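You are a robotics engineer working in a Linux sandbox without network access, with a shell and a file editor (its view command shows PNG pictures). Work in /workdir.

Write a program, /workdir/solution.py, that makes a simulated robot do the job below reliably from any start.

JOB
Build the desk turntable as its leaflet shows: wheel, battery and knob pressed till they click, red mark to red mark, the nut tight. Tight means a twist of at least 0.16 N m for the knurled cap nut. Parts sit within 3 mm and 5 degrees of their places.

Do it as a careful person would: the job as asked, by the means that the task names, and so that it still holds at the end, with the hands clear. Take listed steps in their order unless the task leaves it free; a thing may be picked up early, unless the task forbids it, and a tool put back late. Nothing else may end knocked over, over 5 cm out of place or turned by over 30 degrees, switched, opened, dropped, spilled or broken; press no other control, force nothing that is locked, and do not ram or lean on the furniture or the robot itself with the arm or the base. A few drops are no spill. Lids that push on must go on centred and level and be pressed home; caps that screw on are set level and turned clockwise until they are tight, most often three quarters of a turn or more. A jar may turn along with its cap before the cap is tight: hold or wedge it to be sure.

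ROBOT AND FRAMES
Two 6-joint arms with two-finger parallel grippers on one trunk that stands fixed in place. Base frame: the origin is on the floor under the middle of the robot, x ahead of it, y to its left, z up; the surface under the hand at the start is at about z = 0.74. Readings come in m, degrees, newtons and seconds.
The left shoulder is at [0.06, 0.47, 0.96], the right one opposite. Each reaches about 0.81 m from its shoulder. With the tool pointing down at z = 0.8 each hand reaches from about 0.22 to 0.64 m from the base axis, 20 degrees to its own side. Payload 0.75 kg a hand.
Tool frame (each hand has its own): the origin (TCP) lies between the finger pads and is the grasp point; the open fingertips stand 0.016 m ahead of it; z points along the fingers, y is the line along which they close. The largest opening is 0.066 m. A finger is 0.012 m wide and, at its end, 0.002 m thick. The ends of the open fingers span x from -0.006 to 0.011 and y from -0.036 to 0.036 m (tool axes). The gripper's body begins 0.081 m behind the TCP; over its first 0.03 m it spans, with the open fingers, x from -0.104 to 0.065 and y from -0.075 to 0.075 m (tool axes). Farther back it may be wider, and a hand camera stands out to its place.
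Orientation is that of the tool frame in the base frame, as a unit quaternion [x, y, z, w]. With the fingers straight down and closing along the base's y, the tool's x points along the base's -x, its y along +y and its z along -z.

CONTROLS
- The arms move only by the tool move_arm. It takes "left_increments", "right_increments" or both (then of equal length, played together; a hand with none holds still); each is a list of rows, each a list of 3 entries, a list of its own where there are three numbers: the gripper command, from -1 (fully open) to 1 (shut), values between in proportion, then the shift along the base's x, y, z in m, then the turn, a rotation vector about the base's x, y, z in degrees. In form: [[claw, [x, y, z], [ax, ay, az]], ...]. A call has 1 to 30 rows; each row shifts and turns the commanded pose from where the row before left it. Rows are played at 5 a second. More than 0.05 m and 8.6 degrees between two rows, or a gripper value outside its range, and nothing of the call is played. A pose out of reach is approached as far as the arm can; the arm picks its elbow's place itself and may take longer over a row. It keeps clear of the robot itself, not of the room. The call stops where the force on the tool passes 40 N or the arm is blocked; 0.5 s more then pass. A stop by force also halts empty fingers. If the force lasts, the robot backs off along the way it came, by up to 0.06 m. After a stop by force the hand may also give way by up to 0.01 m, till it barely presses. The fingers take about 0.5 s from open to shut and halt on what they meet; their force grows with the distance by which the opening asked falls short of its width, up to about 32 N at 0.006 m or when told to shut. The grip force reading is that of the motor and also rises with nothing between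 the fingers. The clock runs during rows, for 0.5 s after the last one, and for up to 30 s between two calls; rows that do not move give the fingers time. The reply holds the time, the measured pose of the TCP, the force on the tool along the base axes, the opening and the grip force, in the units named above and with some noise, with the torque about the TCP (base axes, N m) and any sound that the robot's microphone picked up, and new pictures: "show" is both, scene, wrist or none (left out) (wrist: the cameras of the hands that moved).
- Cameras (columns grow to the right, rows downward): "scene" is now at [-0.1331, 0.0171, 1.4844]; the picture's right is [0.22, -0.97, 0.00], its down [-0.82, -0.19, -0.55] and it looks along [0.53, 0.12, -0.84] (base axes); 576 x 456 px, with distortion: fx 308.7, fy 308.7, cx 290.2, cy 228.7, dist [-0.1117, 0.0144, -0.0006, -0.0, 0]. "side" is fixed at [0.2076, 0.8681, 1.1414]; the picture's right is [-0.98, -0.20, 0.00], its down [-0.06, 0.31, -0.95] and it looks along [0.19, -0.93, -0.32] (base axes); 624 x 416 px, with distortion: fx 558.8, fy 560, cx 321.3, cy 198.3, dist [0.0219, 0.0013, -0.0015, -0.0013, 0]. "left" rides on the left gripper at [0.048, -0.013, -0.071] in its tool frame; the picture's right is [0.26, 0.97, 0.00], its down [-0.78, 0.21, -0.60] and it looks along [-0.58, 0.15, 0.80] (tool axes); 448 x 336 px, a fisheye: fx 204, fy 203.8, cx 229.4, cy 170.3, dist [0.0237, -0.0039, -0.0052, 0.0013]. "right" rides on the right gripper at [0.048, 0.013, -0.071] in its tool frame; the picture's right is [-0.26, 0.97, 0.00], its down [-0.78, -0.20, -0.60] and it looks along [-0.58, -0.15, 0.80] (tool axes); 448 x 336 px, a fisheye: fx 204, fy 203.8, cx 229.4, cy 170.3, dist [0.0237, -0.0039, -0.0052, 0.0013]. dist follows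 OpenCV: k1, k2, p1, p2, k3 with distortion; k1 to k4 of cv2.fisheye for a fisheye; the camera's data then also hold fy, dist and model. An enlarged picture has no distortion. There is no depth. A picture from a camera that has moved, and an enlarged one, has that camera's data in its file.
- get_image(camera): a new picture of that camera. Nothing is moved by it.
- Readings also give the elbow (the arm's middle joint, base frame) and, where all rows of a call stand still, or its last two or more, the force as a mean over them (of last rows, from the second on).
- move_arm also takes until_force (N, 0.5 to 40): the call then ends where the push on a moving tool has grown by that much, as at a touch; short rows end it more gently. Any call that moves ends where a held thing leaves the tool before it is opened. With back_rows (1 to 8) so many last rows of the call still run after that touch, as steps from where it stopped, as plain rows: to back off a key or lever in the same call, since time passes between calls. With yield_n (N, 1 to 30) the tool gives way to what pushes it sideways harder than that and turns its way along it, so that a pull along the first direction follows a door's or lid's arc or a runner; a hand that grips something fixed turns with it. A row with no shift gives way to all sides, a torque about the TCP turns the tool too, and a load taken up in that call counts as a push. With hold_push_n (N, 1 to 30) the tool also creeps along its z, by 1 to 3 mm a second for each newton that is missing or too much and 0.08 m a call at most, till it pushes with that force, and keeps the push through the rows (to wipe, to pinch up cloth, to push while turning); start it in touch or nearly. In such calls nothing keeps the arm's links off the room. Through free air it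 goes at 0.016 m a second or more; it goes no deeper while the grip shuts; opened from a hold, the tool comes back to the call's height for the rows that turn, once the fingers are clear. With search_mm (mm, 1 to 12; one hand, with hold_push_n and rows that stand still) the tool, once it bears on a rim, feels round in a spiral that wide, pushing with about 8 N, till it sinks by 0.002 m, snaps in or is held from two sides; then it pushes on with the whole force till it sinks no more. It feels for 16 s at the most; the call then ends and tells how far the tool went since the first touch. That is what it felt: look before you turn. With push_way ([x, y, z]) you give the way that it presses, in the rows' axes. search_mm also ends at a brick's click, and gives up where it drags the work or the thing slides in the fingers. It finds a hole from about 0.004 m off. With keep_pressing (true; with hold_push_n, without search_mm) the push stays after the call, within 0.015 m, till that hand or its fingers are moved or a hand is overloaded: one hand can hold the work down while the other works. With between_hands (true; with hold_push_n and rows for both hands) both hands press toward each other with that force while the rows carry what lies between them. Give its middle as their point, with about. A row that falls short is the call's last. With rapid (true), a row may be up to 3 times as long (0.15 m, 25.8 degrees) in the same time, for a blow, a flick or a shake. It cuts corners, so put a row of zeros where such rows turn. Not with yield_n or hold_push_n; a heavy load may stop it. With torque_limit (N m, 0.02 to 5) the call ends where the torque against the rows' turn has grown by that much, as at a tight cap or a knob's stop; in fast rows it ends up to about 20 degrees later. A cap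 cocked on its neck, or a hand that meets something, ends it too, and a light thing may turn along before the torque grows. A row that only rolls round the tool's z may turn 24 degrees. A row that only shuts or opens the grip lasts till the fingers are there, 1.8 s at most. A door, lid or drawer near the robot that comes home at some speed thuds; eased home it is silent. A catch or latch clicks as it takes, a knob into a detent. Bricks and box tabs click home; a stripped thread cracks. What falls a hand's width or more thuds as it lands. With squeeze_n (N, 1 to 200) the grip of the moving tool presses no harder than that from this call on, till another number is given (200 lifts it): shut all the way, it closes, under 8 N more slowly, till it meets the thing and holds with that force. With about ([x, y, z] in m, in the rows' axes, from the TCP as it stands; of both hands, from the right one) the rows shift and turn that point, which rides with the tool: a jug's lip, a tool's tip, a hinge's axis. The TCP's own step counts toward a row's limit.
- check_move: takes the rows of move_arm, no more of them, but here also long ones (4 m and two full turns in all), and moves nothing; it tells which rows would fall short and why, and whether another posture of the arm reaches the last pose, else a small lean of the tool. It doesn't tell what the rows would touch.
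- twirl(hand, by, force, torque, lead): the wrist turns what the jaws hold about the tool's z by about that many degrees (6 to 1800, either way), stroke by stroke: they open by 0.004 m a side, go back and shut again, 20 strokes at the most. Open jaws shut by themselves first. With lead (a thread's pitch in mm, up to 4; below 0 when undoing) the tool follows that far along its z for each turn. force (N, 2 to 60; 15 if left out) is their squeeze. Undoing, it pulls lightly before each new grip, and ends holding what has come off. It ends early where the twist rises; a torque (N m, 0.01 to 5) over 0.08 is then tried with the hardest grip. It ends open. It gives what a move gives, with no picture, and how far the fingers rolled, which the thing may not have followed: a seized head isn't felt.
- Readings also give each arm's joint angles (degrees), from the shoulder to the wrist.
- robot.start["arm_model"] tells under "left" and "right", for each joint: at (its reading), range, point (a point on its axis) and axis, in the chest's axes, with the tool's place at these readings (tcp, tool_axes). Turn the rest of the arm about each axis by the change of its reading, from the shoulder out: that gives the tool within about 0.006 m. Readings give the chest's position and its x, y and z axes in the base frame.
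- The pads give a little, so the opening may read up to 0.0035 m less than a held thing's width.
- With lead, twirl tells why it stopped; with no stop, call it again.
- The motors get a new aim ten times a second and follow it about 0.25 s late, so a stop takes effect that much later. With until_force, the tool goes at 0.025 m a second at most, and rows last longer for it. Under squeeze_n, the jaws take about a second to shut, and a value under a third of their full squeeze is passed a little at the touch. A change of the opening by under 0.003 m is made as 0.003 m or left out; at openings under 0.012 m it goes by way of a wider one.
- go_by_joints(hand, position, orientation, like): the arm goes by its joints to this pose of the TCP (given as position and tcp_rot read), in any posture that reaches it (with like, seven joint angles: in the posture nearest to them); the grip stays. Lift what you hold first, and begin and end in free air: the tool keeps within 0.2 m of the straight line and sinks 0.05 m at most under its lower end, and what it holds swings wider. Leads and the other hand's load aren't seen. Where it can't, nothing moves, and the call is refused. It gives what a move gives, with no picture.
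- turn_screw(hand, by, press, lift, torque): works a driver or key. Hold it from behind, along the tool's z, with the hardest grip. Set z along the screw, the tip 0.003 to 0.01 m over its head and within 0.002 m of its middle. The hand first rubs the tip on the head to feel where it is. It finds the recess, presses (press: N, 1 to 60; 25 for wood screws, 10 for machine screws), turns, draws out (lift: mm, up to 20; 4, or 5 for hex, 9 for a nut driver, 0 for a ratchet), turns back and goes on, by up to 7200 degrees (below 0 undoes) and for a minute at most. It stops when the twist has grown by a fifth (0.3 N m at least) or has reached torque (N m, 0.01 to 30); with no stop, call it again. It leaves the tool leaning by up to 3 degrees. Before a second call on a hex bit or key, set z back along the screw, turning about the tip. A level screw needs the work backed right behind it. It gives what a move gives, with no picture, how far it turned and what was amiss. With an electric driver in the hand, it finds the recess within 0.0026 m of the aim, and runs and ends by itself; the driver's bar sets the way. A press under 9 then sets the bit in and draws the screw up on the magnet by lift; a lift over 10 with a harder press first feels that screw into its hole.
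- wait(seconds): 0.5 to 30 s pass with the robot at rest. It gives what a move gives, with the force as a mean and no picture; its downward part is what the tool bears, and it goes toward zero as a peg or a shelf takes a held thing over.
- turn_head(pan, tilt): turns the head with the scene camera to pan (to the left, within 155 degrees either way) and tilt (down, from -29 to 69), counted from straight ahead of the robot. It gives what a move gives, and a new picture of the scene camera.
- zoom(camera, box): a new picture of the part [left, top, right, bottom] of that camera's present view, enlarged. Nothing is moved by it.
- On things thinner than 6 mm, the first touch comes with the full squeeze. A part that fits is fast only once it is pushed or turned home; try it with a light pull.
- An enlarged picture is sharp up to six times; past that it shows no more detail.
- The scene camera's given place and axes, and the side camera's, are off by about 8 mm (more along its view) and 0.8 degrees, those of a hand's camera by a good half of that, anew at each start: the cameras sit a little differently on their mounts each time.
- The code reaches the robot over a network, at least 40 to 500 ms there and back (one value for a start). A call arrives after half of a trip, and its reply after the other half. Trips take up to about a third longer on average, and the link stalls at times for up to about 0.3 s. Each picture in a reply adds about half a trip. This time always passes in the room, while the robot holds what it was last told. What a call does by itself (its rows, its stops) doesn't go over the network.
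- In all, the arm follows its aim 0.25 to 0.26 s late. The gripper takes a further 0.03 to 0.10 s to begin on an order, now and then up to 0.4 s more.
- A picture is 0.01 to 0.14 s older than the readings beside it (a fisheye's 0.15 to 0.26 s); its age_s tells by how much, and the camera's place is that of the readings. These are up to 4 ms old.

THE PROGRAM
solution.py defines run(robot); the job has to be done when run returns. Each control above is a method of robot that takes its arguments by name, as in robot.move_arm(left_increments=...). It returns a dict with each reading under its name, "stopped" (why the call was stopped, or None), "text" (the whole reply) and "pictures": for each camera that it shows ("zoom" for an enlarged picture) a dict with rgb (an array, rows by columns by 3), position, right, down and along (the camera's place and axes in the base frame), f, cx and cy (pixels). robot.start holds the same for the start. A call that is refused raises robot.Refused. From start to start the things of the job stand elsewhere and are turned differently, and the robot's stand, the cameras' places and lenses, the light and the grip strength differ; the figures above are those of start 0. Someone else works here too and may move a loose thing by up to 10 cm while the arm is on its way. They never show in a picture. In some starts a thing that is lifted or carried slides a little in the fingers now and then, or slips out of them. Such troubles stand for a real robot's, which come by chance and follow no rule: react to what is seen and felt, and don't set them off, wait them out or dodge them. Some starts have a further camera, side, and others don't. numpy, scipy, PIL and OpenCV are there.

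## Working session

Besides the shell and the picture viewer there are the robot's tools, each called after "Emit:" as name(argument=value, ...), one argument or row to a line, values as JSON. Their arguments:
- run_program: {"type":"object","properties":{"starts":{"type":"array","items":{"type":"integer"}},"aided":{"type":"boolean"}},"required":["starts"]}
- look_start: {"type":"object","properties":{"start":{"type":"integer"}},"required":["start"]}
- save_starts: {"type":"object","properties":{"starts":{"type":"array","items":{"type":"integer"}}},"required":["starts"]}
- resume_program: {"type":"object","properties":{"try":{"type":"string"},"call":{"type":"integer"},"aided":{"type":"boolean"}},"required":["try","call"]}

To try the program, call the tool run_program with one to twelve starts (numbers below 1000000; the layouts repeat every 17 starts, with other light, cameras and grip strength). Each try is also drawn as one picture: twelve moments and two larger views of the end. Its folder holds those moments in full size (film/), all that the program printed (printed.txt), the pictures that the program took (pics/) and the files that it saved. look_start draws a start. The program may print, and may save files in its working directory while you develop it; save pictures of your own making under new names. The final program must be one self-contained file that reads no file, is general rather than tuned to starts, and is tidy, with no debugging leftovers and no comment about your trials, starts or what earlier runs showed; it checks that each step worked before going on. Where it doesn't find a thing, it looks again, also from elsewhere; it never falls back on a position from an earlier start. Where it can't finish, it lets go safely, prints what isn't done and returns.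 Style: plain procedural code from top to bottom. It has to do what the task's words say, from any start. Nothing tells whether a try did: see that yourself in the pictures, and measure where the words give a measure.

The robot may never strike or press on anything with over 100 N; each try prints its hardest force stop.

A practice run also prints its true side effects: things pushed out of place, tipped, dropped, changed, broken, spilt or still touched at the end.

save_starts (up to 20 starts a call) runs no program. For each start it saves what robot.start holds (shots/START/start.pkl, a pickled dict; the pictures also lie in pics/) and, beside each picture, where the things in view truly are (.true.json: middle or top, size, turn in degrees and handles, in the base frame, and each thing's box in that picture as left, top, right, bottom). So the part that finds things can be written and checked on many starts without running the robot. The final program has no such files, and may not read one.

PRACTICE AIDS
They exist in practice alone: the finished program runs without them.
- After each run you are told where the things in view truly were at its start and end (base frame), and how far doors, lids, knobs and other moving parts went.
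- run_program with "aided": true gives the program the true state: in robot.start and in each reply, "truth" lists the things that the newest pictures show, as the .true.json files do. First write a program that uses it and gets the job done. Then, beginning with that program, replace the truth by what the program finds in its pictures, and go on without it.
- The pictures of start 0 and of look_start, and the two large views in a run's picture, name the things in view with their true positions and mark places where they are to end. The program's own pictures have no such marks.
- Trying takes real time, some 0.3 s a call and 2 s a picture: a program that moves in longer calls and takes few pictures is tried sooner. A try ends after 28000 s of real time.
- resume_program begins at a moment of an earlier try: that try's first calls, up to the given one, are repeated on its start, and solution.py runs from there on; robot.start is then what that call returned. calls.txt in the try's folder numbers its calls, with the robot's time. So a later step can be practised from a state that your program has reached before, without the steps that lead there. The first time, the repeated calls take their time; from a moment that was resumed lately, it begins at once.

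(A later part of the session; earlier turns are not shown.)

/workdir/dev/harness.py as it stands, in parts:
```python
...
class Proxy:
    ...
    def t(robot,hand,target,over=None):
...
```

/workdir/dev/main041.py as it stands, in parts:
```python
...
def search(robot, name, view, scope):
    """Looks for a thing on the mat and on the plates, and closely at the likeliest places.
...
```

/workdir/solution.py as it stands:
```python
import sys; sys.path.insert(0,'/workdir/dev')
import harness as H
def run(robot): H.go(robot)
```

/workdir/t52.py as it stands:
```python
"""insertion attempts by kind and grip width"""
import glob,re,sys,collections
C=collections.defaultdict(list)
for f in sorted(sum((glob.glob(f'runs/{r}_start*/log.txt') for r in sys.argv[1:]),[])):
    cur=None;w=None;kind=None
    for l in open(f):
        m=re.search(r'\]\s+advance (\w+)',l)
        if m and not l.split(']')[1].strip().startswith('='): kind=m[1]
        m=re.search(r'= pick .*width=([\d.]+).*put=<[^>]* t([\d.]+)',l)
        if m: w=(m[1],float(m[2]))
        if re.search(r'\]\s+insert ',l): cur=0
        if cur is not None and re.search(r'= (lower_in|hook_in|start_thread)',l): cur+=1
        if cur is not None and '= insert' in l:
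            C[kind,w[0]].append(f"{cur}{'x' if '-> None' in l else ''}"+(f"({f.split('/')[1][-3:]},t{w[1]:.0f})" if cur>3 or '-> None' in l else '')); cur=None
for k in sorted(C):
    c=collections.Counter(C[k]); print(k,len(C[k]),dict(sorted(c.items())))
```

Emit:
run_program(
  starts=[165,166,167,168,169,170,171,172,173,174,175,176],
  aided=true,
)

```text
start 165: the program ran to its end; ended at 909 s after 528 calls; force stops 0; side effects: none; picture: runs/041_start165/film.png
truly, at the start (base frame, m): turntable base middle [0.543, 0.002, 0.781], turned -80.0 degrees; roller middle [0.386, 0.203, 0.752], turned 67.0 degrees; roller middle [0.541, 0.237, 0.752], turned -74.0 degrees; roller middle [0.415, 0.253, 0.752], turned 29.0 degrees; brass bearing middle [0.318, 0.225, 0.754], turned -114.0 degrees; stepper motor middle [0.31, 0.032, 0.76], turned 114.0 degrees; dotted platter middle [0.433, -0.288, 0.755], turned 158.0 degrees; wheel guard middle [0.312, -0.111, 0.768], turned 39.0 degrees; drive wheel middle [0.414, 0.034, 0.747], turned 8.0 degrees; knurled cap nut middle [0.405, -0.104, 0.748], turned 86.0 degrees; battery pack middle [0.29, -0.201, 0.751], turned -179.0 degrees; speed knob middle [0.625, -0.174, 0.75], turned 173.0 degrees; roller holder middle [0.523, 0.185, 0.756], turned -90.0 degrees; white plug middle [0.346, -0.429, 0.746], turned 0.0 degrees; white plug middle [0.3, -0.429, 0.746], turned 0.0 degrees; green plug middle [0.405, -0.429, 0.745], turned 0.0 degrees
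truly, at the end (base frame, m): turntable base middle [0.349, -0.005, 0.781], turned -53.0 degrees; roller middle [0.302, -0.014, 0.77], turned 67.0 degrees; roller middle [0.372, 0.037, 0.77], turned 7.0 degrees; roller middle [0.292, 0.071, 0.77], turned -53.0 degrees; brass bearing middle [0.322, 0.031, 0.769], turned -100.0 degrees; stepper motor middle [0.373, -0.037, 0.768], turned -143.0 degrees; dotted platter middle [0.322, 0.031, 0.797], turned -149.0 degrees; wheel guard middle [0.379, -0.045, 0.783], turned -53.0 degrees; drive wheel middle [0.373, -0.037, 0.786], turned 92.0 degrees; knurled cap nut middle [0.322, 0.032, 0.82], turned -49.0 degrees; battery pack middle [0.429, -0.07, 0.763], turned -54.0 degrees; speed knob middle [0.37, -0.114, 0.765], turned -115.0 degrees; white lead middle [0.323, -0.544, 0.743]; white plug middle [0.3, -0.429, 0.746], turned 0.0 degrees; white plug middle [0.346, -0.429, 0.746], turned 0.0 degrees; laser module middle [0.458, 0.52, 0.761], turned -90.0 degrees
The turntable is built.
done 11 cpu 44 calls 528 t 909.0 real 968

start 166: the program ran to its end; ended at 948 s after 574 calls; force stops 0; side effects: none; picture: runs/041_start166/film.png
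truly, at the start (base frame, m): turntable base middle [0.551, -0.027, 0.781], turned -81.0 degrees; roller middle [0.309, 0.129, 0.752], turned -130.0 degrees; roller middle [0.62, 0.216, 0.751], turned -122.0 degrees; roller middle [0.53, 0.11, 0.752], turned 45.0 degrees; brass bearing middle [0.33, 0.221, 0.754], turned -108.0 degrees; stepper motor middle [0.361, -0.11, 0.76], turned 180.0 degrees; dotted platter middle [0.535, -0.286, 0.755], turned 139.0 degrees; wheel guard middle [0.364, -0.226, 0.768], turned -67.0 degrees; drive wheel middle [0.338, 0.019, 0.747], turned 2.0 degrees; knurled cap nut middle [0.4, -0.054, 0.748], turned 78.0 degrees; battery pack middle [0.411, 0.08, 0.751], turned 31.0 degrees; speed knob middle [0.285, -0.187, 0.75], turned -84.0 degrees; green plug middle [0.405, -0.429, 0.745], turned 0.0 degrees; green plug middle [0.451, -0.429, 0.745], turned 0.0 degrees; white plug middle [0.346, -0.429, 0.746], turned 0.0 degrees; white plug middle [0.3, -0.429, 0.746], turned 0.0 degrees
truly, at the end (base frame, m): turntable base middle [0.365, 0.005, 0.781], turned -62.0 degrees; roller middle [0.393, 0.043, 0.77], turned -2.0 degrees; roller middle [0.317, 0.002, 0.77], turned 58.0 degrees; roller middle [0.32, 0.088, 0.77], turned 118.0 degrees; brass bearing middle [0.344, 0.044, 0.769], turned -121.0 degrees; stepper motor middle [0.385, -0.03, 0.768], turned -151.0 degrees; dotted platter middle [0.344, 0.045, 0.797], turned 163.0 degrees; wheel guard middle [0.389, -0.039, 0.783], turned -62.0 degrees; drive wheel middle [0.385, -0.03, 0.786], turned -44.0 degrees; knurled cap nut middle [0.344, 0.045, 0.82], turned -42.0 degrees; battery pack middle [0.435, -0.071, 0.763], turned -62.0 degrees; speed knob middle [0.371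, -0.106, 0.765], turned -53.0 degrees; white lead middle [0.323, -0.544, 0.743]; white plug middle [0.3, -0.429, 0.746], turned 0.0 degrees; white plug middle [0.346, -0.429, 0.746], turned 0.0 degrees; laser module middle [0.458, 0.52, 0.761], turned -90.0 degrees
The turntable is built.
done 11 cpu 55 calls 574 t 947.7 real 1116

start 167: the program ran to its end; ended at 877 s after 481 calls; force stops 0; side effects: none; picture: runs/041_start167/film.png
truly, at the start (base frame, m): turntable base middle [0.548, -0.017, 0.781], turned 76.0 degrees; roller middle [0.567, 0.248, 0.752], turned -123.0 degrees; roller middle [0.306, 0.104, 0.752], turned -148.0 degrees; roller middle [0.405, 0.185, 0.752], turned -100.0 degrees; brass bearing middle [0.313, 0.219, 0.754], turned -89.0 degrees; stepper motor middle [0.441, -0.233, 0.76], turned -85.0 degrees; dotted platter middle [0.59, -0.314, 0.755], turned 0.0 degrees; wheel guard middle [0.379, -0.167, 0.768], turned -86.0 degrees; drive wheel middle [0.377, 0.054, 0.747], turned 65.0 degrees; knurled cap nut middle [0.353, -0.252, 0.748], turned 175.0 degrees; battery pack middle [0.459, -0.316, 0.751], turned 111.0 degrees; speed knob middle [0.288, -0.006, 0.75], turned -20.0 degrees; roller holder middle [0.523, 0.185, 0.756], turned -90.0 degrees; white plug middle [0.3, -0.429, 0.746], turned 0.0 degrees; white plug middle [0.346, -0.429, 0.746], turned 0.0 degrees; green plug middle [0.405, -0.429, 0.745], turned 0.0 degrees
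truly, at the end (base frame, m): turntable base middle [0.352, 0.004, 0.781], turned 53.0 degrees; roller middle [0.306, 0.014, 0.77], turned 113.0 degrees; roller middle [0.294, -0.071, 0.77], turned -127.0 degrees; roller middle [0.374, -0.038, 0.77], turned -7.0 degrees; brass bearing middle [0.325, -0.031, 0.769], turned 178.0 degrees; stepper motor middle [0.376, 0.036, 0.768], turned -127.0 degrees; dotted platter middle [0.325, -0.032, 0.797], turned -39.0 degrees; wheel guard middle [0.382, 0.044, 0.783], turned 53.0 degrees; drive wheel middle [0.376, 0.036, 0.786], turned 91.0 degrees; knurled cap nut middle [0.324, -0.032, 0.82], turned 23.0 degrees; battery pack middle [0.392, 0.099, 0.763], turned 53.0 degrees; speed knob middle [0.45, 0.055, 0.766], turned 76.0 degrees; white plug middle [0.3, -0.429, 0.746], turned 0.0 degrees; white lead middle [0.323, -0.544, 0.743]; white plug middle [0.346, -0.429, 0.746], turned 0.0 degrees; laser module middle [0.458, 0.52, 0.761], turned -90.0 degrees
The turntable is built.
done 11 cpu 47 calls 481 t 877.3 real 969

start 168: the program ran to its end; ended at 1026 s after 578 calls; force stops 0; side effects: none; picture: runs/041_start168/film.png
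truly, at the start (base frame, m): turntable base middle [0.473, 0.035, 0.781], turned -90.0 degrees; roller middle [0.347, 0.247, 0.752], turned -178.0 degrees; roller middle [0.585, 0.245, 0.752], turned -117.0 degrees; roller middle [0.522, 0.19, 0.751], turned -114.0 degrees; brass bearing middle [0.279, 0.056, 0.754], turned 26.0 degrees; stepper motor middle [0.332, 0.072, 0.76], turned 20.0 degrees; dotted platter middle [0.52, -0.213, 0.755], turned 32.0 degrees; wheel guard middle [0.27, 0.243, 0.768], turned 162.0 degrees; drive wheel middle [0.305, -0.035, 0.747], turned 70.0 degrees; knurled cap nut middle [0.378, -0.184, 0.748], turned -51.0 degrees; battery pack middle [0.319, -0.13, 0.751], turned -178.0 degrees; speed knob middle [0.314, -0.191, 0.75], turned -50.0 degrees; white plug middle [0.296, -0.379, 0.746], turned 0.0 degrees; green plug middle [0.355, -0.379, 0.745], turned 0.0 degrees; roller holder middle [0.473, 0.235, 0.756], turned -90.0 degrees; white plug middle [0.25, -0.379, 0.746], turned 0.0 degrees
truly, at the end (base frame, m): turntable base middle [0.349, 0.033, 0.781], turned -72.0 degrees; roller middle [0.319, 0.123, 0.77], turned 108.0 degrees; roller middle [0.384, 0.066, 0.77], turned -11.0 degrees; roller middle [0.302, 0.039, 0.77], turned 48.0 degrees; brass bearing middle [0.334, 0.076, 0.769], turned -25.0 degrees; stepper motor middle [0.362, -0.005, 0.768], turned 108.0 degrees; dotted platter middle [0.334, 0.076, 0.797], turned 23.0 degrees; wheel guard middle [0.365, -0.014, 0.783], turned -71.0 degrees; drive wheel middle [0.362, -0.005, 0.786], turned 56.0 degrees; knurled cap nut middle [0.335, 0.076, 0.82], turned 157.0 degrees; battery pack middle [0.404, -0.054, 0.763], turned -72.0 degrees; speed knob middle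 [0.335, -0.077, 0.765], turned -14.0 degrees; copper heat sink middle [0.408, 0.5, 0.757], turned -84.0 degrees; white lead middle [0.273, -0.494, 0.743]; laser module middle [0.408, 0.57, 0.761], turned -90.0 degrees; green lead middle [0.378, -0.494, 0.743]
The turntable is built.
done 11 cpu 79 calls 578 t 1026.4 real 1101

start 169: the program ran to its end; ended at 1137 s after 571 calls; force stops 0; side effects: none; picture: runs/041_start169/film.png
truly, at the start (base frame, m): turntable base middle [0.536, -0.021, 0.781], turned -86.0 degrees; roller middle [0.33, -0.054, 0.752], turned 31.0 degrees; roller middle [0.341, 0.228, 0.752], turned 90.0 degrees; roller middle [0.36, 0.077, 0.752], turned -29.0 degrees; brass bearing middle [0.333, 0.008, 0.754], turned -22.0 degrees; stepper motor middle [0.293, 0.088, 0.76], turned 42.0 degrees; dotted platter middle [0.525, -0.303, 0.755], turned -174.0 degrees; wheel guard middle [0.409, -0.094, 0.768], turned -177.0 degrees; drive wheel middle [0.389, 0.215, 0.747], turned 48.0 degrees; knurled cap nut middle [0.414, 0.069, 0.748], turned -44.0 degrees; battery pack middle [0.414, -0.197, 0.751], turned 7.0 degrees; speed knob middle [0.358, -0.128, 0.75], turned 85.0 degrees; white plug middle [0.346, -0.429, 0.746], turned 0.0 degrees; green plug middle [0.405, -0.429, 0.745], turned 0.0 degrees; white plug middle [0.3, -0.429, 0.746], turned 0.0 degrees; green plug middle [0.451, -0.429, 0.745], turned 0.0 degrees
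truly, at the end (base frame, m): turntable base middle [0.337, -0.135, 0.781], turned -79.0 degrees; roller middle [0.376, -0.108, 0.77], turned -19.0 degrees; roller middle [0.292, -0.124, 0.77], turned 41.0 degrees; roller middle [0.32, -0.043, 0.77], turned -79.0 degrees; brass bearing middle [0.329, -0.091, 0.769], turned 21.0 degrees; stepper motor middle [0.345, -0.175, 0.768], turned 11.0 degrees; dotted platter middle [0.329, -0.091, 0.797], turned -165.0 degrees; wheel guard middle [0.347, -0.184, 0.783], turned -79.0 degrees; drive wheel middle [0.345, -0.175, 0.786], turned 148.0 degrees; knurled cap nut middle [0.329, -0.091, 0.82], turned 140.0 degrees; battery pack middle [0.381, -0.229, 0.763], turned -79.0 degrees; speed knob middle [0.309, -0.243, 0.765], turned 100.0 degrees; white plug middle [0.3, -0.429, 0.746], turned 0.0 degrees; white lead middle [0.323, -0.544, 0.743]; white plug middle [0.346, -0.429, 0.746], turned 0.0 degrees; green plug middle [0.405, -0.429, 0.745], turned 0.0 degrees
The turntable is built.
done 11 cpu 60 calls 571 t 1137.3 real 1183

start 170: the program ran to its end; ended at 1040 s after 583 calls; force stops 0; side effects: none; picture: runs/041_start170/film.png
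truly, at the start (base frame, m): turntable base middle [0.54, 0.07, 0.781], turned -92.0 degrees; roller middle [0.498, 0.353, 0.752], turned -3.0 degrees; roller middle [0.425, 0.349, 0.752], turned 26.0 degrees; roller middle [0.439, 0.22, 0.753], turned 10.0 degrees; brass bearing middle [0.367, 0.147, 0.754], turned -140.0 degrees; stepper motor middle [0.395, 0.082, 0.76], turned -71.0 degrees; dotted platter middle [0.503, -0.162, 0.755], turned -92.0 degrees; wheel guard middle [0.373, -0.142, 0.768], turned -143.0 degrees; drive wheel middle [0.315, -0.06, 0.747], turned 167.0 degrees; knurled cap nut middle [0.288, -0.01, 0.748], turned 14.0 degrees; battery pack middle [0.385, 0.009, 0.751], turned -29.0 degrees; speed knob middle [0.302, 0.171, 0.75], turned 161.0 degrees; roller holder middle [0.485, 0.28, 0.756], turned -86.0 degrees; white plug middle [0.346, -0.329, 0.746], turned 0.0 degrees; white plug middle [0.3, -0.329, 0.746], turned 0.0 degrees; green plug middle [0.405, -0.329, 0.745], turned 0.0 degrees
truly, at the end (base frame, m): turntable base middle [0.369, 0.071, 0.781], turned -57.0 degrees; roller middle [0.317, 0.15, 0.77], turned -57.0 degrees; roller middle [0.394, 0.111, 0.77], turned 3.0 degrees; roller middle [0.322, 0.064, 0.77], turned -117.0 degrees; brass bearing middle [0.344, 0.108, 0.769], turned -152.0 degrees; stepper motor middle [0.391, 0.037, 0.768], turned 33.0 degrees; dotted platter middle [0.344, 0.108, 0.797], turned -60.0 degrees; wheel guard middle [0.397, 0.029, 0.783], turned -57.0 degrees; drive wheel middle [0.391, 0.037, 0.786], turned 127.0 degrees; knurled cap nut middle [0.344, 0.108, 0.82], turned 51.0 degrees; battery pack middle [0.445, 0.001, 0.763], turned -57.0 degrees; speed knob middle [0.384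, -0.039, 0.765], turned 71.0 degrees; white lead middle [0.323, -0.443, 0.743]; blue plug middle [0.3, -0.584, 0.745], turned 0.0 degrees; blue plug middle [0.346, -0.584, 0.745], turned 0.0 degrees; copper heat sink middle [0.458, 0.55, 0.757], turned -84.0 degrees
The turntable is built.
done 11 cpu 66 calls 583 t 1040.1 real 1109

start 171: the program ran to its end; ended at 1167 s after 539 calls; force stops 0; side effects: none; picture: runs/041_start171/film.png
truly, at the start (base frame, m): turntable base middle [0.5, 0.032, 0.781], turned -78.0 degrees; roller middle [0.489, 0.256, 0.764], turned -30.0 degrees; roller middle [0.349, 0.093, 0.752], turned 148.0 degrees; roller middle [0.444, 0.256, 0.764], turned -12.0 degrees; brass bearing middle [0.358, 0.183, 0.754], turned 6.0 degrees; stepper motor middle [0.35, 0.234, 0.76], turned -71.0 degrees; dotted platter middle [0.505, -0.222, 0.755], turned -102.0 degrees; wheel guard middle [0.317, -0.039, 0.768], turned -76.0 degrees; drive wheel middle [0.244, 0.205, 0.747], turned -89.0 degrees; knurled cap nut middle [0.242, 0.264, 0.748], turned 97.0 degrees; battery pack middle [0.325, -0.111, 0.751], turned 120.0 degrees; speed knob middle [0.275, -0.172, 0.75], turned -175.0 degrees; roller holder middle [0.486, 0.231, 0.756], turned -88.0 degrees; copper heat sink middle [0.408, 0.5, 0.757], turned -84.0 degrees; green plug middle [0.355, -0.379, 0.745], turned 0.0 degrees; white plug middle [0.296, -0.379, 0.746], turned 0.0 degrees
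truly, at the end (base frame, m): turntable base middle [0.352, 0.045, 0.781], turned -65.0 degrees; roller middle [0.305, 0.045, 0.77], turned -125.0 degrees; roller middle [0.312, 0.131, 0.77], turned 115.0 degrees; roller middle [0.384, 0.081, 0.77], turned 175.0 degrees; brass bearing middle [0.333, 0.086, 0.769], turned -81.0 degrees; stepper motor middle [0.369, 0.009, 0.768], turned -65.0 degrees; dotted platter middle [0.333, 0.086, 0.797], turned -79.0 degrees; wheel guard middle [0.374, 0.0, 0.783], turned -65.0 degrees; drive wheel middle [0.369, 0.009, 0.786], turned 76.0 degrees; knurled cap nut middle [0.333, 0.086, 0.82], turned 176.0 degrees; battery pack middle [0.417, -0.035, 0.763], turned -65.0 degrees; speed knob middle [0.351, -0.066, 0.765], turned -121.0 degrees; copper heat sink middle [0.408, 0.5, 0.757], turned -84.0 degrees; white lead middle [0.273, -0.493, 0.743]; laser module middle [0.408, 0.57, 0.761], turned -90.0 degrees; green lead middle [0.378, -0.493, 0.743]
The turntable is built.
done 11 cpu 66 calls 539 t 1167.0 real 1209

start 172: the program ran to its end; ended at 1053 s after 550 calls; force stops 0; side effects: none; picture: runs/041_start172/film.png
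truly, at the start (base frame, m): turntable base middle [0.534, -0.006, 0.781], turned -105.0 degrees; roller middle [0.337, 0.104, 0.752], turned 78.0 degrees; roller middle [0.295, 0.096, 0.752], turned -108.0 degrees; roller middle [0.54, 0.245, 0.752], turned 138.0 degrees; brass bearing middle [0.374, 0.176, 0.754], turned 161.0 degrees; stepper motor middle [0.311, 0.219, 0.76], turned 100.0 degrees; dotted platter middle [0.576, -0.264, 0.755], turned -81.0 degrees; wheel guard middle [0.339, -0.088, 0.768], turned -102.0 degrees; drive wheel middle [0.35, 0.035, 0.747], turned 95.0 degrees; knurled cap nut middle [0.3, -0.258, 0.748], turned -19.0 degrees; battery pack middle [0.444, -0.285, 0.751], turned 27.0 degrees; speed knob middle [0.379, -0.163, 0.75], turned -127.0 degrees; roller holder middle [0.525, 0.201, 0.756], turned -90.0 degrees; white plug middle [0.3, -0.429, 0.746], turned 0.0 degrees; white plug middle [0.346, -0.429, 0.746], turned 0.0 degrees; green plug middle [0.405, -0.429, 0.745], turned 0.0 degrees
truly, at the end (base frame, m): turntable base middle [0.331, -0.137, 0.781], turned -102.0 degrees; roller middle [0.378, -0.127, 0.77], turned 138.0 degrees; roller middle [0.351, -0.044, 0.77], turned -102.0 degrees; roller middle [0.292, -0.109, 0.77], turned -163.0 degrees; brass bearing middle [0.341, -0.093, 0.769], turned -176.0 degrees; stepper motor middle [0.322, -0.176, 0.768], turned 78.0 degrees; dotted platter middle [0.341, -0.093, 0.797], turned -88.0 degrees; wheel guard middle [0.32, -0.186, 0.783], turned -102.0 degrees; drive wheel middle [0.322, -0.176, 0.786], turned -23.0 degrees; knurled cap nut middle [0.341, -0.093, 0.82], turned 135.0 degrees; battery pack middle [0.334, -0.24, 0.763], turned -103.0 degrees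; speed knob middle [0.263, -0.225, 0.765], turned -128.0 degrees; white plug middle [0.3, -0.429, 0.746], turned 0.0 degrees; white lead middle [0.323, -0.544, 0.743]; white plug middle [0.346, -0.429, 0.746], turned 0.0 degrees; green plug middle [0.405, -0.429, 0.745], turned 0.0 degrees
The turntable is built.
done 11 cpu 62 calls 550 t 1053.0 real 1107

start 173: the program ran to its end; ended at 1072 s after 564 calls; force stops 0; side effects: none; picture: runs/041_start173/film.png
truly, at the start (base frame, m): turntable base middle [0.493, 0.116, 0.781], turned -92.0 degrees; roller middle [0.273, 0.14, 0.752], turned 128.0 degrees; roller middle [0.34, 0.108, 0.752], turned -111.0 degrees; roller middle [0.349, 0.27, 0.764], turned -52.0 degrees; brass bearing middle [0.35, 0.39, 0.754], turned -129.0 degrees; stepper motor middle [0.359, -0.001, 0.76], turned -82.0 degrees; dotted platter middle [0.447, -0.149, 0.755], turned 161.0 degrees; wheel guard middle [0.325, 0.048, 0.768], turned -90.0 degrees; drive wheel middle [0.245, 0.207, 0.747], turned -145.0 degrees; knurled cap nut middle [0.269, -0.017, 0.748], turned 116.0 degrees; battery pack middle [0.302, -0.151, 0.751], turned 116.0 degrees; speed knob middle [0.262, -0.086, 0.75], turned 27.0 degrees; roller holder middle [0.389, 0.3, 0.756], turned -85.0 degrees; green plug middle [0.355, -0.279, 0.745], turned 0.0 degrees; white plug middle [0.296, -0.279, 0.746], turned 0.0 degrees; green plug middle [0.401, -0.279, 0.745], turned 0.0 degrees
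truly, at the end (base frame, m): turntable base middle [0.317, 0.061, 0.781], turned -91.0 degrees; roller middle [0.318, 0.156, 0.77], turned 89.0 degrees; roller middle [0.361, 0.08, 0.77], turned -31.0 degrees; roller middle [0.273, 0.081, 0.77], turned -151.0 degrees; brass bearing middle [0.317, 0.106, 0.769], turned -152.0 degrees; stepper motor middle [0.316, 0.021, 0.768], turned 89.0 degrees; dotted platter middle [0.317, 0.106, 0.797], turned 100.0 degrees; wheel guard middle [0.316, 0.011, 0.783], turned -91.0 degrees; drive wheel middle [0.316, 0.021, 0.786], turned -116.0 degrees; knurled cap nut middle [0.317, 0.106, 0.82], turned -157.0 degrees; battery pack middle [0.341, -0.039, 0.763], turned -91.0 degrees; speed knob middle [0.268, -0.039, 0.765], turned -66.0 degrees; blue plug middle [0.296, -0.534, 0.745], turned 0.0 degrees; red plug middle [0.355, -0.534, 0.746], turned 0.0 degrees; blue plug middle [0.25, -0.534, 0.745], turned 0.0 degrees; red plug middle [0.401, -0.534, 0.746], turned 0.0 degrees
The turntable is built.
done 11 cpu 61 calls 564 t 1072.2 real 1085

start 174: the program ran to its end; ended at 1078 s after 551 calls; force stops 0; side effects: none; picture: runs/041_start174/film.png
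truly, at the start (base frame, m): turntable base middle [0.566, 0.008, 0.781], turned -90.0 degrees; roller middle [0.61, 0.177, 0.764], turned 145.0 degrees; roller middle [0.493, 0.17, 0.764], turned 58.0 degrees; roller middle [0.44, 0.242, 0.752], turned -133.0 degrees; brass bearing middle [0.306, 0.173, 0.754], turned 122.0 degrees; stepper motor middle [0.349, 0.003, 0.76], turned -89.0 degrees; dotted platter middle [0.59, -0.273, 0.755], turned 101.0 degrees; wheel guard middle [0.423, -0.02, 0.768], turned -36.0 degrees; drive wheel middle [0.436, 0.097, 0.747], turned 172.0 degrees; knurled cap nut middle [0.405, -0.214, 0.748], turned 159.0 degrees; battery pack middle [0.445, -0.155, 0.751], turned 82.0 degrees; speed knob middle [0.317, -0.174, 0.75], turned -130.0 degrees; roller holder middle [0.523, 0.185, 0.756], turned -90.0 degrees; white plug middle [0.3, -0.429, 0.746], turned 0.0 degrees; white plug middle [0.346, -0.429, 0.746], turned 0.0 degrees; green plug middle [0.405, -0.429, 0.745], turned 0.0 degrees
truly, at the end (base frame, m): turntable base middle [0.366, 0.039, 0.781], turned -67.0 degrees; roller middle [0.319, 0.041, 0.77], turned 53.0 degrees; roller middle [0.398, 0.074, 0.77], turned -7.0 degrees; roller middle [0.33, 0.126, 0.77], turned 113.0 degrees; brass bearing middle [0.349, 0.08, 0.769], turned 111.0 degrees; stepper motor middle [0.381, 0.002, 0.768], turned -157.0 degrees; dotted platter middle [0.349, 0.08, 0.797], turned 105.0 degrees; wheel guard middle [0.385, -0.007, 0.783], turned -67.0 degrees; drive wheel middle [0.381, 0.002, 0.786], turned 71.0 degrees; knurled cap nut middle [0.349, 0.08, 0.82], turned -95.0 degrees; battery pack middle [0.427, -0.044, 0.763], turned -67.0 degrees; speed knob middle [0.36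, -0.072, 0.765], turned -95.0 degrees; white plug middle [0.3, -0.429, 0.746], turned 0.0 degrees; white lead middle [0.323, -0.544, 0.743]; white plug middle [0.346, -0.429, 0.746], turned 0.0 degrees; green plug middle [0.405, -0.429, 0.745], turned 0.0 degrees
The turntable is built.
done 11 cpu 73 calls 551 t 1077.9 real 1115

start 175: the program ran to its end; ended at 952 s after 544 calls; force stops 0; side effects: none; picture: runs/041_start175/film.png
truly, at the start (base frame, m): turntable base middle [0.517, 0.01, 0.781], turned -92.0 degrees; roller middle [0.369, 0.088, 0.752], turned -62.0 degrees; roller middle [0.628, -0.086, 0.752], turned -71.0 degrees; roller middle [0.561, 0.242, 0.752], turned 54.0 degrees; brass bearing middle [0.328, 0.219, 0.754], turned 115.0 degrees; stepper motor middle [0.644, -0.017, 0.76], turned 141.0 degrees; dotted platter middle [0.579, -0.27, 0.755], turned -167.0 degrees; wheel guard middle [0.328, -0.097, 0.768], turned -57.0 degrees; drive wheel middle [0.316, 0.118, 0.747], turned -159.0 degrees; knurled cap nut middle [0.307, 0.038, 0.748], turned 54.0 degrees; battery pack middle [0.351, -0.29, 0.751], turned 104.0 degrees; speed knob middle [0.329, -0.213, 0.75], turned 28.0 degrees; roller holder middle [0.523, 0.185, 0.756], turned -90.0 degrees; copper heat sink middle [0.458, 0.45, 0.757], turned -84.0 degrees; white plug middle [0.346, -0.429, 0.746], turned 0.0 degrees; white plug middle [0.3, -0.429, 0.746], turned 0.0 degrees
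truly, at the end (base frame, m): turntable base middle [0.366, -0.129, 0.781], turned -92.0 degrees; roller middle [0.37, -0.034, 0.77], turned -93.0 degrees; roller middle [0.324, -0.106, 0.77], turned 27.0 degrees; roller middle [0.41, -0.111, 0.77], turned 148.0 degrees; brass bearing middle [0.367, -0.083, 0.769], turned 162.0 degrees; stepper motor middle [0.364, -0.169, 0.768], turned 88.0 degrees; dotted platter middle [0.368, -0.084, 0.797], turned -169.0 degrees; wheel guard middle [0.364, -0.179, 0.783], turned -92.0 degrees; drive wheel middle [0.364, -0.169, 0.786], turned 139.0 degrees; knurled cap nut middle [0.367, -0.084, 0.82], turned -125.0 degrees; battery pack middle [0.386, -0.23, 0.763], turned -92.0 degrees; speed knob middle [0.313, -0.226, 0.765], turned 30.0 degrees; white plug middle [0.3, -0.429, 0.746], turned 0.0 degrees; white lead middle [0.323, -0.544, 0.743]; white plug middle [0.346, -0.429, 0.746], turned 0.0 degrees; green plug middle [0.405, -0.429, 0.745], turned 0.0 degrees
The turntable is built.
done 11 cpu 41 calls 544 t 952.4 real 1060

start 176: the program ran to its end; ended at 1023 s after 537 calls; force stops 0; side effects: none; picture: runs/041_start176/film.png
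truly, at the start (base frame, m): turntable base middle [0.537, 0.007, 0.781], turned -89.0 degrees; roller middle [0.456, 0.242, 0.751], turned 17.0 degrees; roller middle [0.382, 0.248, 0.752], turned 151.0 degrees; roller middle [0.302, 0.188, 0.752], turned -103.0 degrees; brass bearing middle [0.413, -0.011, 0.754], turned -4.0 degrees; stepper motor middle [0.361, -0.223, 0.76], turned 15.0 degrees; dotted platter middle [0.532, -0.262, 0.755], turned -38.0 degrees; wheel guard middle [0.345, -0.112, 0.768], turned 85.0 degrees; drive wheel middle [0.401, 0.122, 0.747], turned 141.0 degrees; knurled cap nut middle [0.339, 0.018, 0.748], turned -88.0 degrees; battery pack middle [0.368, -0.319, 0.751], turned 42.0 degrees; speed knob middle [0.424, 0.041, 0.75], turned -110.0 degrees; roller holder middle [0.561, 0.201, 0.756], turned -88.0 degrees; white plug middle [0.346, -0.429, 0.746], turned 0.0 degrees; white plug middle [0.3, -0.429, 0.746], turned 0.0 degrees; green plug middle [0.405, -0.429, 0.745], turned 0.0 degrees
truly, at the end (base frame, m): turntable base middle [0.355, 0.032, 0.781], turned -64.0 degrees; roller middle [0.307, 0.03, 0.77], turned 56.0 degrees; roller middle [0.313, 0.117, 0.77], turned 116.0 degrees; roller middle [0.384, 0.069, 0.77], turned -4.0 degrees; brass bearing middle [0.335, 0.072, 0.769], turned -76.0 degrees; stepper motor middle [0.372, -0.004, 0.768], turned 26.0 degrees; dotted platter middle [0.335, 0.072, 0.797], turned -28.0 degrees; wheel guard middle [0.376, -0.014, 0.783], turned -64.0 degrees; drive wheel middle [0.372, -0.004, 0.786], turned 72.0 degrees; knurled cap nut middle [0.335, 0.072, 0.82], turned 83.0 degrees; battery pack middle [0.421, -0.047, 0.763], turned -64.0 degrees; speed knob middle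 [0.355, -0.079, 0.765], turned -30.0 degrees; white plug middle [0.3, -0.429, 0.746], turned 0.0 degrees; white lead middle [0.323, -0.544, 0.743]; white plug middle [0.346, -0.429, 0.746], turned 0.0 degrees; green plug middle [0.405, -0.429, 0.745], turned 0.0 degrees
The turntable is built.
done 11 cpu 50 calls 537 t 1023.3 real 1108
```

```bash
cd /workdir && cp dev/main035.py solution.py && python3 t52.py 041; python3 st.py 041 | cut -c1-170; for d in runs/041_start*; do echo "${d#runs/041_} EXC $(grep -c -E 'EXC|REFUSED' $d/log.txt) pickNone $(grep -c '= pick  -> None' $d/log.txt) aside $(grep -c '\] *put_aside' $d/log.txt) room $(grep -c '\] *make_room' $d/log.txt) tap $(grep -c '\] *tap_home' $d/log.txt) around $(grep -c '\] *look_around' $d/log.txt) calib $(grep -c '\] *calibrate' $d/log.txt) stop $(grep -c '<<' $d/log.txt) thud $(grep -c 'thud' $d/log.txt) adv $(grep -c '\] *advance' $d/log.txt) twist $(grep '= twist_nut' $d/log.txt | awk '{printf "%s ",$NF}')"; done
```

```text
('battery', '50') 12 {'1': 12}
('bearing', '26') 12 {'1': 11, '2': 1}
('guard', '12') 11 {'1': 9, '2': 2}
('guard', '40') 1 {'2': 1}
('knob', '22') 12 {'1': 7, '2': 5}
('motor', '28') 12 {'1': 8, '2': 4}
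('nut', '28') 12 {'1': 12}
('platter', '36') 12 {'1': 10, '2': 2}
('roller', '24') 32 {'1': 31, '2': 1}
('roller', '25.40') 4 {'1': 4}
('wheel', '30') 12 {'1': 7, '2': 4, '3': 1}
inspect
  guard 20 [0.68 0.74 0.78 0.78 0.79 0.79 0.81 0.82] 0.87
  wheel 20 [0.74 0.78 0.78 0.78 0.79 0.81 0.81 0.82] 0.825
  motor 21 [0.72 0.73 0.73 0.73 0.74 0.75 0.75 0.76] 0.78
  nut 24 [0.76 0.76 0.77 0.79 0.79 0.79 0.81 0.81] 0.86
  base 12 [0.66 0.67 0.71 0.72 0.72 0.72 0.73 0.73] 0.725
  roller 52 [-0.03  0.    0.55  0.61  0.61  0.66  0.67  0.68] 0.76
  bearing 18 [0.76 0.77 0.77 0.78 0.78 0.78 0.79 0.79] 0.8
  platter 12 [0.79 0.87 0.87 0.87 0.89 0.89 0.9  0.91] 0.895
  knob 19 [0.77 0.78 0.79 0.79 0.81 0.81 0.82 0.82] 0.83
  battery 38 [0.66 0.68 0.69 0.69 0.7  0.7  0.7  0.71] 0.76
held
  guard 23 [0.64 0.65 0.7  0.72 0.72 0.72] 0.75
  wheel 26 [0.68 0.68 0.71 0.71 0.72 0.75] 0.795
  motor 24 [0.68 0.75 0.76 0.78 0.79 0.8 ] 0.84
  nut 108 [0.61 0.62 0.7  0.7  0.7  0.7 ] 0.76
  roller 48 [0.28 0.67 0.71 0.71 0.72 0.75] 0.83
  bearing 18 [0.83 0.83 0.84 0.85 0.85 0.85] 0.86
  platter 14 [0.69 0.71 0.72 0.75 0.75 0.76] 0.765
  knob 24 [0.71 0.75 0.78 0.78 0.8  0.8 ] 0.82
  battery 32 [0.65 0.66 0.66 0.68 0.69 0.7 ] 0.765
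base [0.46 0.61 0.62 0.63 0.63 0.63 0.63 0.63 0.63 0.64] 0.73
seat
  roller 73 q 0.6 xy [0.89 0.92 1.02] z [-0.7  -0.4   0.    0.68  2.5 ] ang [2.43 2.69 2.85]
  motor 12 q 0.76 xy [0.58 0.81 1.06] z [-1.   -0.68 -0.2   0.09  1.5 ] ang [2.58 3.23 3.29]
  bearing 24 q 0.82 xy [0.64 0.64 0.71] z [-0.8  -0.34  0.2   0.97  2.1 ] ang [0.91 0.95 1.41]
  platter 12 q 0.82 xy [0.51 0.51 0.54] z [-0.8  -0.69 -0.45 -0.2   0.1 ] ang [0.41 0.42 0.45]
  guard 24 q 0.68 xy [0.54 0.72 0.85] z [-0.8  -0.67 -0.35  0.    0.1 ] ang [1.7  1.75 1.96]
pecks
  roller {1: 35, 2: 1}
  motor {1: 8, 2: 4}
  bearing {1: 11, 2: 1}
  wheel {1: 7, 2: 4, 3: 1}
  platter {1: 10, 2: 2}
  nut {1: 12}
  guard {1: 9, 2: 3}
  knob {1: 7, 2: 5}
  battery {1: 12}
start165 EXC 0 pickNone 0 aside 0 room 0 tap 0 around 0 calib 1 stop 1 thud 0 adv 16 twist 0.31 
start166 EXC 0 pickNone 0 aside 0 room 0 tap 0 around 0 calib 1 stop 1 thud 0 adv 16 twist 0.30 
start167 EXC 0 pickNone 0 aside 0 room 0 tap 0 around 0 calib 1 stop 1 thud 0 adv 15 twist 0.28 
start168 EXC 0 pickNone 0 aside 0 room 0 tap 0 around 0 calib 1 stop 1 thud 0 adv 19 twist 0.25 
start169 EXC 0 pickNone 1 aside 0 room 0 tap 0 around 0 calib 1 stop 1 thud 0 adv 19 twist 0.27 
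start170 EXC 0 pickNone 0 aside 0 room 0 tap 0 around 0 calib 1 stop 1 thud 0 adv 19 twist 0.27 
start171 EXC 0 pickNone 0 aside 0 room 0 tap 0 around 0 calib 1 stop 2 thud 0 adv 19 twist 0.30 
start172 EXC 0 pickNone 0 aside 0 room 0 tap 0 around 0 calib 1 stop 1 thud 0 adv 18 twist 0.29 
start173 EXC 0 pickNone 0 aside 0 room 0 tap 0 around 0 calib 1 stop 1 thud 0 adv 20 twist 0.27 
start174 EXC 0 pickNone 0 aside 0 room 1 tap 0 around 0 calib 1 stop 1 thud 0 adv 19 twist 0.30 
start175 EXC 0 pickNone 0 aside 0 room 0 tap 0 around 0 calib 1 stop 1 thud 0 adv 15 twist 0.29 
start176 EXC 0 pickNone 0 aside 0 room 0 tap 0 around 0 calib 1 stop 1 thud 0 adv 18 twist 0.31 
```

```bash
cd /workdir && grep -H '<<' runs/041_start171/log.txt runs/041_start165/log.txt | cut -c1-260; grep -H -E 'find_held.*\[\[0\.[0-4]|find_base.*\[\[0\.[0-4]|check_seat.*False|inspect.*-> None' runs/041_start*/log.txt | sed 's/runs\/041_//; s/\/log.txt//; s/  */ /g' | cut -c1-220
```

```text
runs/041_start171/log.txt:[ 235  480.5]   << move_arm stopped in row 6 (left hand): the held thing left the tool; the commanded pose is now the measured one stopped in row 6 (left hand): the held thing left the tool; the commanded pose is now the measured one
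runs/041_start171/log.txt:[ 416  899.4]       << move_arm stopped in row 22 (left hand): the torque grew by the amount asked; the commanded pose is now the measured one stopped in row 22 (left hand): the torque grew by the amount asked; the commanded pose is n
runs/041_start165/log.txt:[ 412  707.0]       << move_arm stopped in row 22 (right hand): the torque grew by the amount asked; the commanded pose is now the measured one stopped in row 22 (right hand): the torque grew by the amount asked; the commanded pose is
start166:[ 119 180.0] = find_held left -> False [[0.28]] [ 4. -0. 10.1] z[28.6 49.7 0.1] w21.7
start166:[ 193 310.0] = find_base left <-20.0,43.3,29.5 t90.0 y60> False -> . [[0.46]] <371.0,-14.7,741.6 t0.5 y-53>
start169:[ 129 239.1] = inspect right roller 1 -> None [[0.03]] None
start173:[ 222 401.0] = check_seat left 1 -> (<361.4,61.1,772.9 t89.2 y-54> False) [[0.6]] [-0.2 0.1 2.5 -0.5 -0.9 -1.9]
```

```bash
cd /workdir && W=170 ./lg 041_start166 112 126 'pick|inspect|find_held|set_jaws|set_down|survey|search' ; echo; W=170 ./lg 041_start166 186 200 'find_base|find_held|lower_in|check_seat'; echo; W=170 ./lg 041_start171 228 250 'advance|pick|inspect|<<|survey|search'; ls runs/041_start166/ov | awk -F_ '$1>=115 && $1<=120 || $1>=190 && $1<=194'
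```

```text
113 inspect roller 1 -> 2.38 [[0.73, 1.0, 0.83]] <528.3,118.1,752.3 t89.8 y-175>
116 set_jaws 0 5 w21.7
116 pick -> {hand=left width=25.40 pick=<526.9,117.8,761.1 t15.0 y104> put=<422.5,200.0,763.0 t0.0 y180> place=<420.0,200.0,752.0 t90.0 y120> cost=19.95 pose=<528.3,118.1
118 set_down <420.0,200.0,752.0 t90.0 y120>
119 find_held -> False [[0.28]] [ 4. -0. 10.1] z[28.6 49.7 0.1] w21.7
121 set_jaws 38.40 4 w38.5
122 set_down 

192 find_held [[0.87]] [ 2.8 -0.1 10.2] z[56.8 0.2 -7.8] w22.4
193 find_base <-20.0,43.3,29.5 t90.0 y60> False -> . [[0.46]] <371.0,-14.7,741.6 t0.5 y-53>

229 inspect bearing -> 2.50 [[0.89, 0.95, 0.76]] <356.5,182.1,742.5 t0.3 y3>
233 pick -> {hand=left width=26 pick=<357.2,179.8,767.0 t0.3 y109> put=<327.0,54.9,780.4 t0.3 y123> place=None cost=0.00 pose=<356.5,182.1,740.0 t0.3 y3>} 
235 << move_arm stopped in row 6 (left hand): the held thing the tool; 
237 advance 
242 survey missing []
242 plan bearing -> {hand=left width=26 pick=<303.7,237.4,764.3 t1.2 y-168> put=<466.0,92.0,764.0 t0.0 y60> place=<459.2,80.3,753.0 t90.0 y60> cost=7.04} 
242 advance bearing 4
242 pick bearing <324.6,55.1,755.3 t0.5 y-57> None
242 plan bearing None -> {hand=left width=26 pick=<303.7,237.4,764.3 t1.2 y-168> put=<466.0,92.0,764.0 t0.0 y60> place=<459.2,80.3,753.0 t90.0 y60> cost=7.04} 
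244 inspect bearing -> 2.41 [[0.8]] <317.9,240.8,753.0 t89.8 y103>
249 pick -> {hand=left width=26 pick=<304.7,238.1,761.6 t0.2 y-168> put=<466.0,92.0,764.0 t0.0 y60> place=<459.2,80.3,753.0 t90.0 y60> cost=7.04 pose=<317.9,240.8,750.6 t
0119_find_held.jpg
0192_find_held.jpg
0193_find_base.jpg
```

```bash
cd /workdir && W=170 ./lg 041_start166 193 215 . | head -30; python3 - <<'E'
import cv2,numpy as np
ims=[cv2.imread('runs/041_start166/ov/'+f) for f in ('0119_find_held.jpg','0193_find_base.jpg')]
h=max(i.shape[0] for i in ims)
cv2.imwrite('v/a.png',np.hstack([np.pad(i,((0,h-i.shape[0]),(0,0),(0,0))) for i in ims]))
E
```

```text
193 find_base <-20.0,43.3,29.5 t90.0 y60> False -> . [[0.46]] <371.0,-14.7,741.6 t0.5 y-53>
194 glide err[-0.9 0.3 -0.4 -0. 0.2 -0.1] F[ 0.8 -2.3 2.7]
195 glide err[ 0.6 -0.5 2.2 -0. -0.1 -0.1] F[-4.2 8. 0.9]
196 glide err[-0.5 0.6 -0.5 0.2 -0. 0. ] F[-0.4 -0.1 2. ]
197 glide err[-0.5 -0.5 0.5 -0. -0. 0.1] F[-1.6 3.3 -0.6]
198 glide err[ 0. -0.6 0.6 -0.1 -0.2 0. ] F[ 0.2 -0.5 0.1]
199 glide err[-0.5 -0.4 0.1 -0.2 -0. 0.1] F[ 0.2 -0.7 0.8]
199 settle err[-0.5 -0.4 0.1 -0.2 -0. 0.1] F[ 0.2 -0.7 0.8]
200 glide err[-0.2 0.7 -1.8 0.1 -0. -0. ] F[-1.2 0.1 2.3]
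201 glide err[-0.3 0.7 -0.9 0.4 0.2 -0. ] F[-4. 6.9 2.5]
201 lower_in roller <394.5,28.0,781.3 t8.0 y-172> 
201 insert -> <394.5,28.0,781.3 t8.0 y-172> 
203 press 4 err[ 0.6 1. -0.7 0.3 -0. -0.1] F[-3.2 4.8 -0.6]
204 set_jaws 37.00 4 w37.4
205 glide err[ 0. 0.9 -2.4 0.4 0.4 0.1] F[ 1.2 -0.9 -3.4]
206 find_base <-20.0,43.3,29.5 t90.0 y60> -> . [[0.67]] <371.6,-13.2,740.2 t0.2 y-53>
206 check_seat 1 -> (<394.2,28.7,770.0 t89.0 y15> True) [[0.71]] [ 0.2 -0. 0.2 0.1 -0.8 0.3]
206 mount 
206 advance 
207 glide err[ 0.1 0.2 -4.2 0.2 0.3 -0. ] F[ 0. 0.1 -3.7]
210 survey missing []
210 plan roller 2 -> {hand=left width=24 pick=<615.9,228.9,762.3 t10.6 y-111> put=<327.2,-17.9,779.1 t44.8 y67> place=None cost=3.51} 
210 advance roller 2 2
210 pick roller 2 <324.8,-23.4,769.5 t89.8 y45> None
210 plan roller 2 None -> {hand=left width=24 pick=<615.9,228.9,762.3 t10.6 y-111> put=<327.2,-17.9,779.1 t44.8 y67> place=None cost=3.51} 
211 travel err[-1.1 0.8 0.3 0. 0.3 0.2] F[ 1.6 -0.7 2.5]
212 inspect roller 2 -> 3.26 [[0.62, 0.73]] <616.4,227.3,751.5 t42.1 y-120>
213 glide err[-0. -0.7 0.6 -0. -0.4 0. ] F[-12.6 5.4 1.8]
213 settle err[-0. -0.7 0.6 -0. -0.4 0. ] F[-12.6 5.4 1.8]
214 glide err[ 0.4 -0.8 -0.3 -0. -0.2 0.2] F[-12.2 5.4 2.3]
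```

View /workdir/v/a.png

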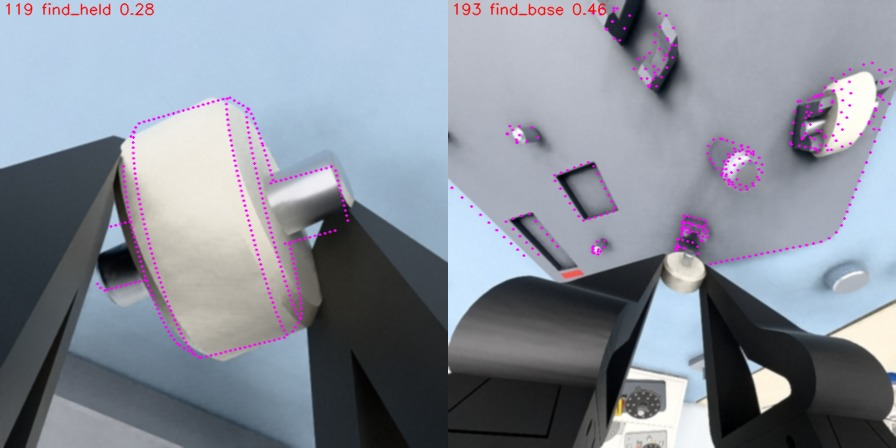

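```bash
cd /workdir && python3 - <<'E'
import ast,re,tokenize,io,collections
src=open('dev/main.py').read(); t=ast.parse(src)
names=collections.Counter(n.id for n in ast.walk(t) if isinstance(n,ast.Name) and isinstance(n.ctx,ast.Load))
defs=[n.name for n in t.body if isinstance(n,ast.FunctionDef)]+[x.id for n in t.body if isinstance(n,ast.Assign) for tg in n.targets for x in ast.walk(tg) if isinstance(x,ast.Name)]+[a.asname or a.name for n in t.body if isinstance(n,(ast.Import,ast.ImportFrom)) for a in n.names]
print('unused',[d for d in defs if not names[d]])
for f in [n for n in t.body if isinstance(n,ast.FunctionDef)]:
    used={n.id for n in ast.walk(f) if isinstance(n,ast.Name) and isinstance(n.ctx,ast.Load)}
    un=[a.arg for a in f.args.args if a.arg not in used]+[n.id for n in ast.walk(f) if isinstance(n,ast.Name) and isinstance(n.ctx,ast.Store) and n.id not in used and n.id!='_']
    if un: print(f.name,un)
text=[k.string for k in tokenize.generate_tokens(io.StringIO(src).readline) if k.type==tokenize.COMMENT or k.type==tokenize.STRING and k.string.startswith('"""')]
print([s[:110] for s in text if re.search(r'\b(starts?|runs?|trials?|earlier|debug|TODO|practice|truth)\b',s)])
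print(re.findall(r'.*\b(?:open|print|pickle|truth|imwrite|sleep)\(.*',src)); print(len(src.split('\n')),max(map(len,src.split('\n'))))
E
cmp dev/main.py dev/main041.py && cp dev/main041.py solution.py
```

```text
unused ['run']
['"""The step by which twisted() takes start to T."""', '"""How clearly an edge runs in each of twelve directions at each pixel of the shrunken picture."""', '"""Rolls the wrist back to the start of a stroke."""']
["            print('A move was broken off:', repr(error))", "    print('Not done: ' + '; '.join(faults) + '.' if faults else 'The turntable is built.')"]
1998 120
```

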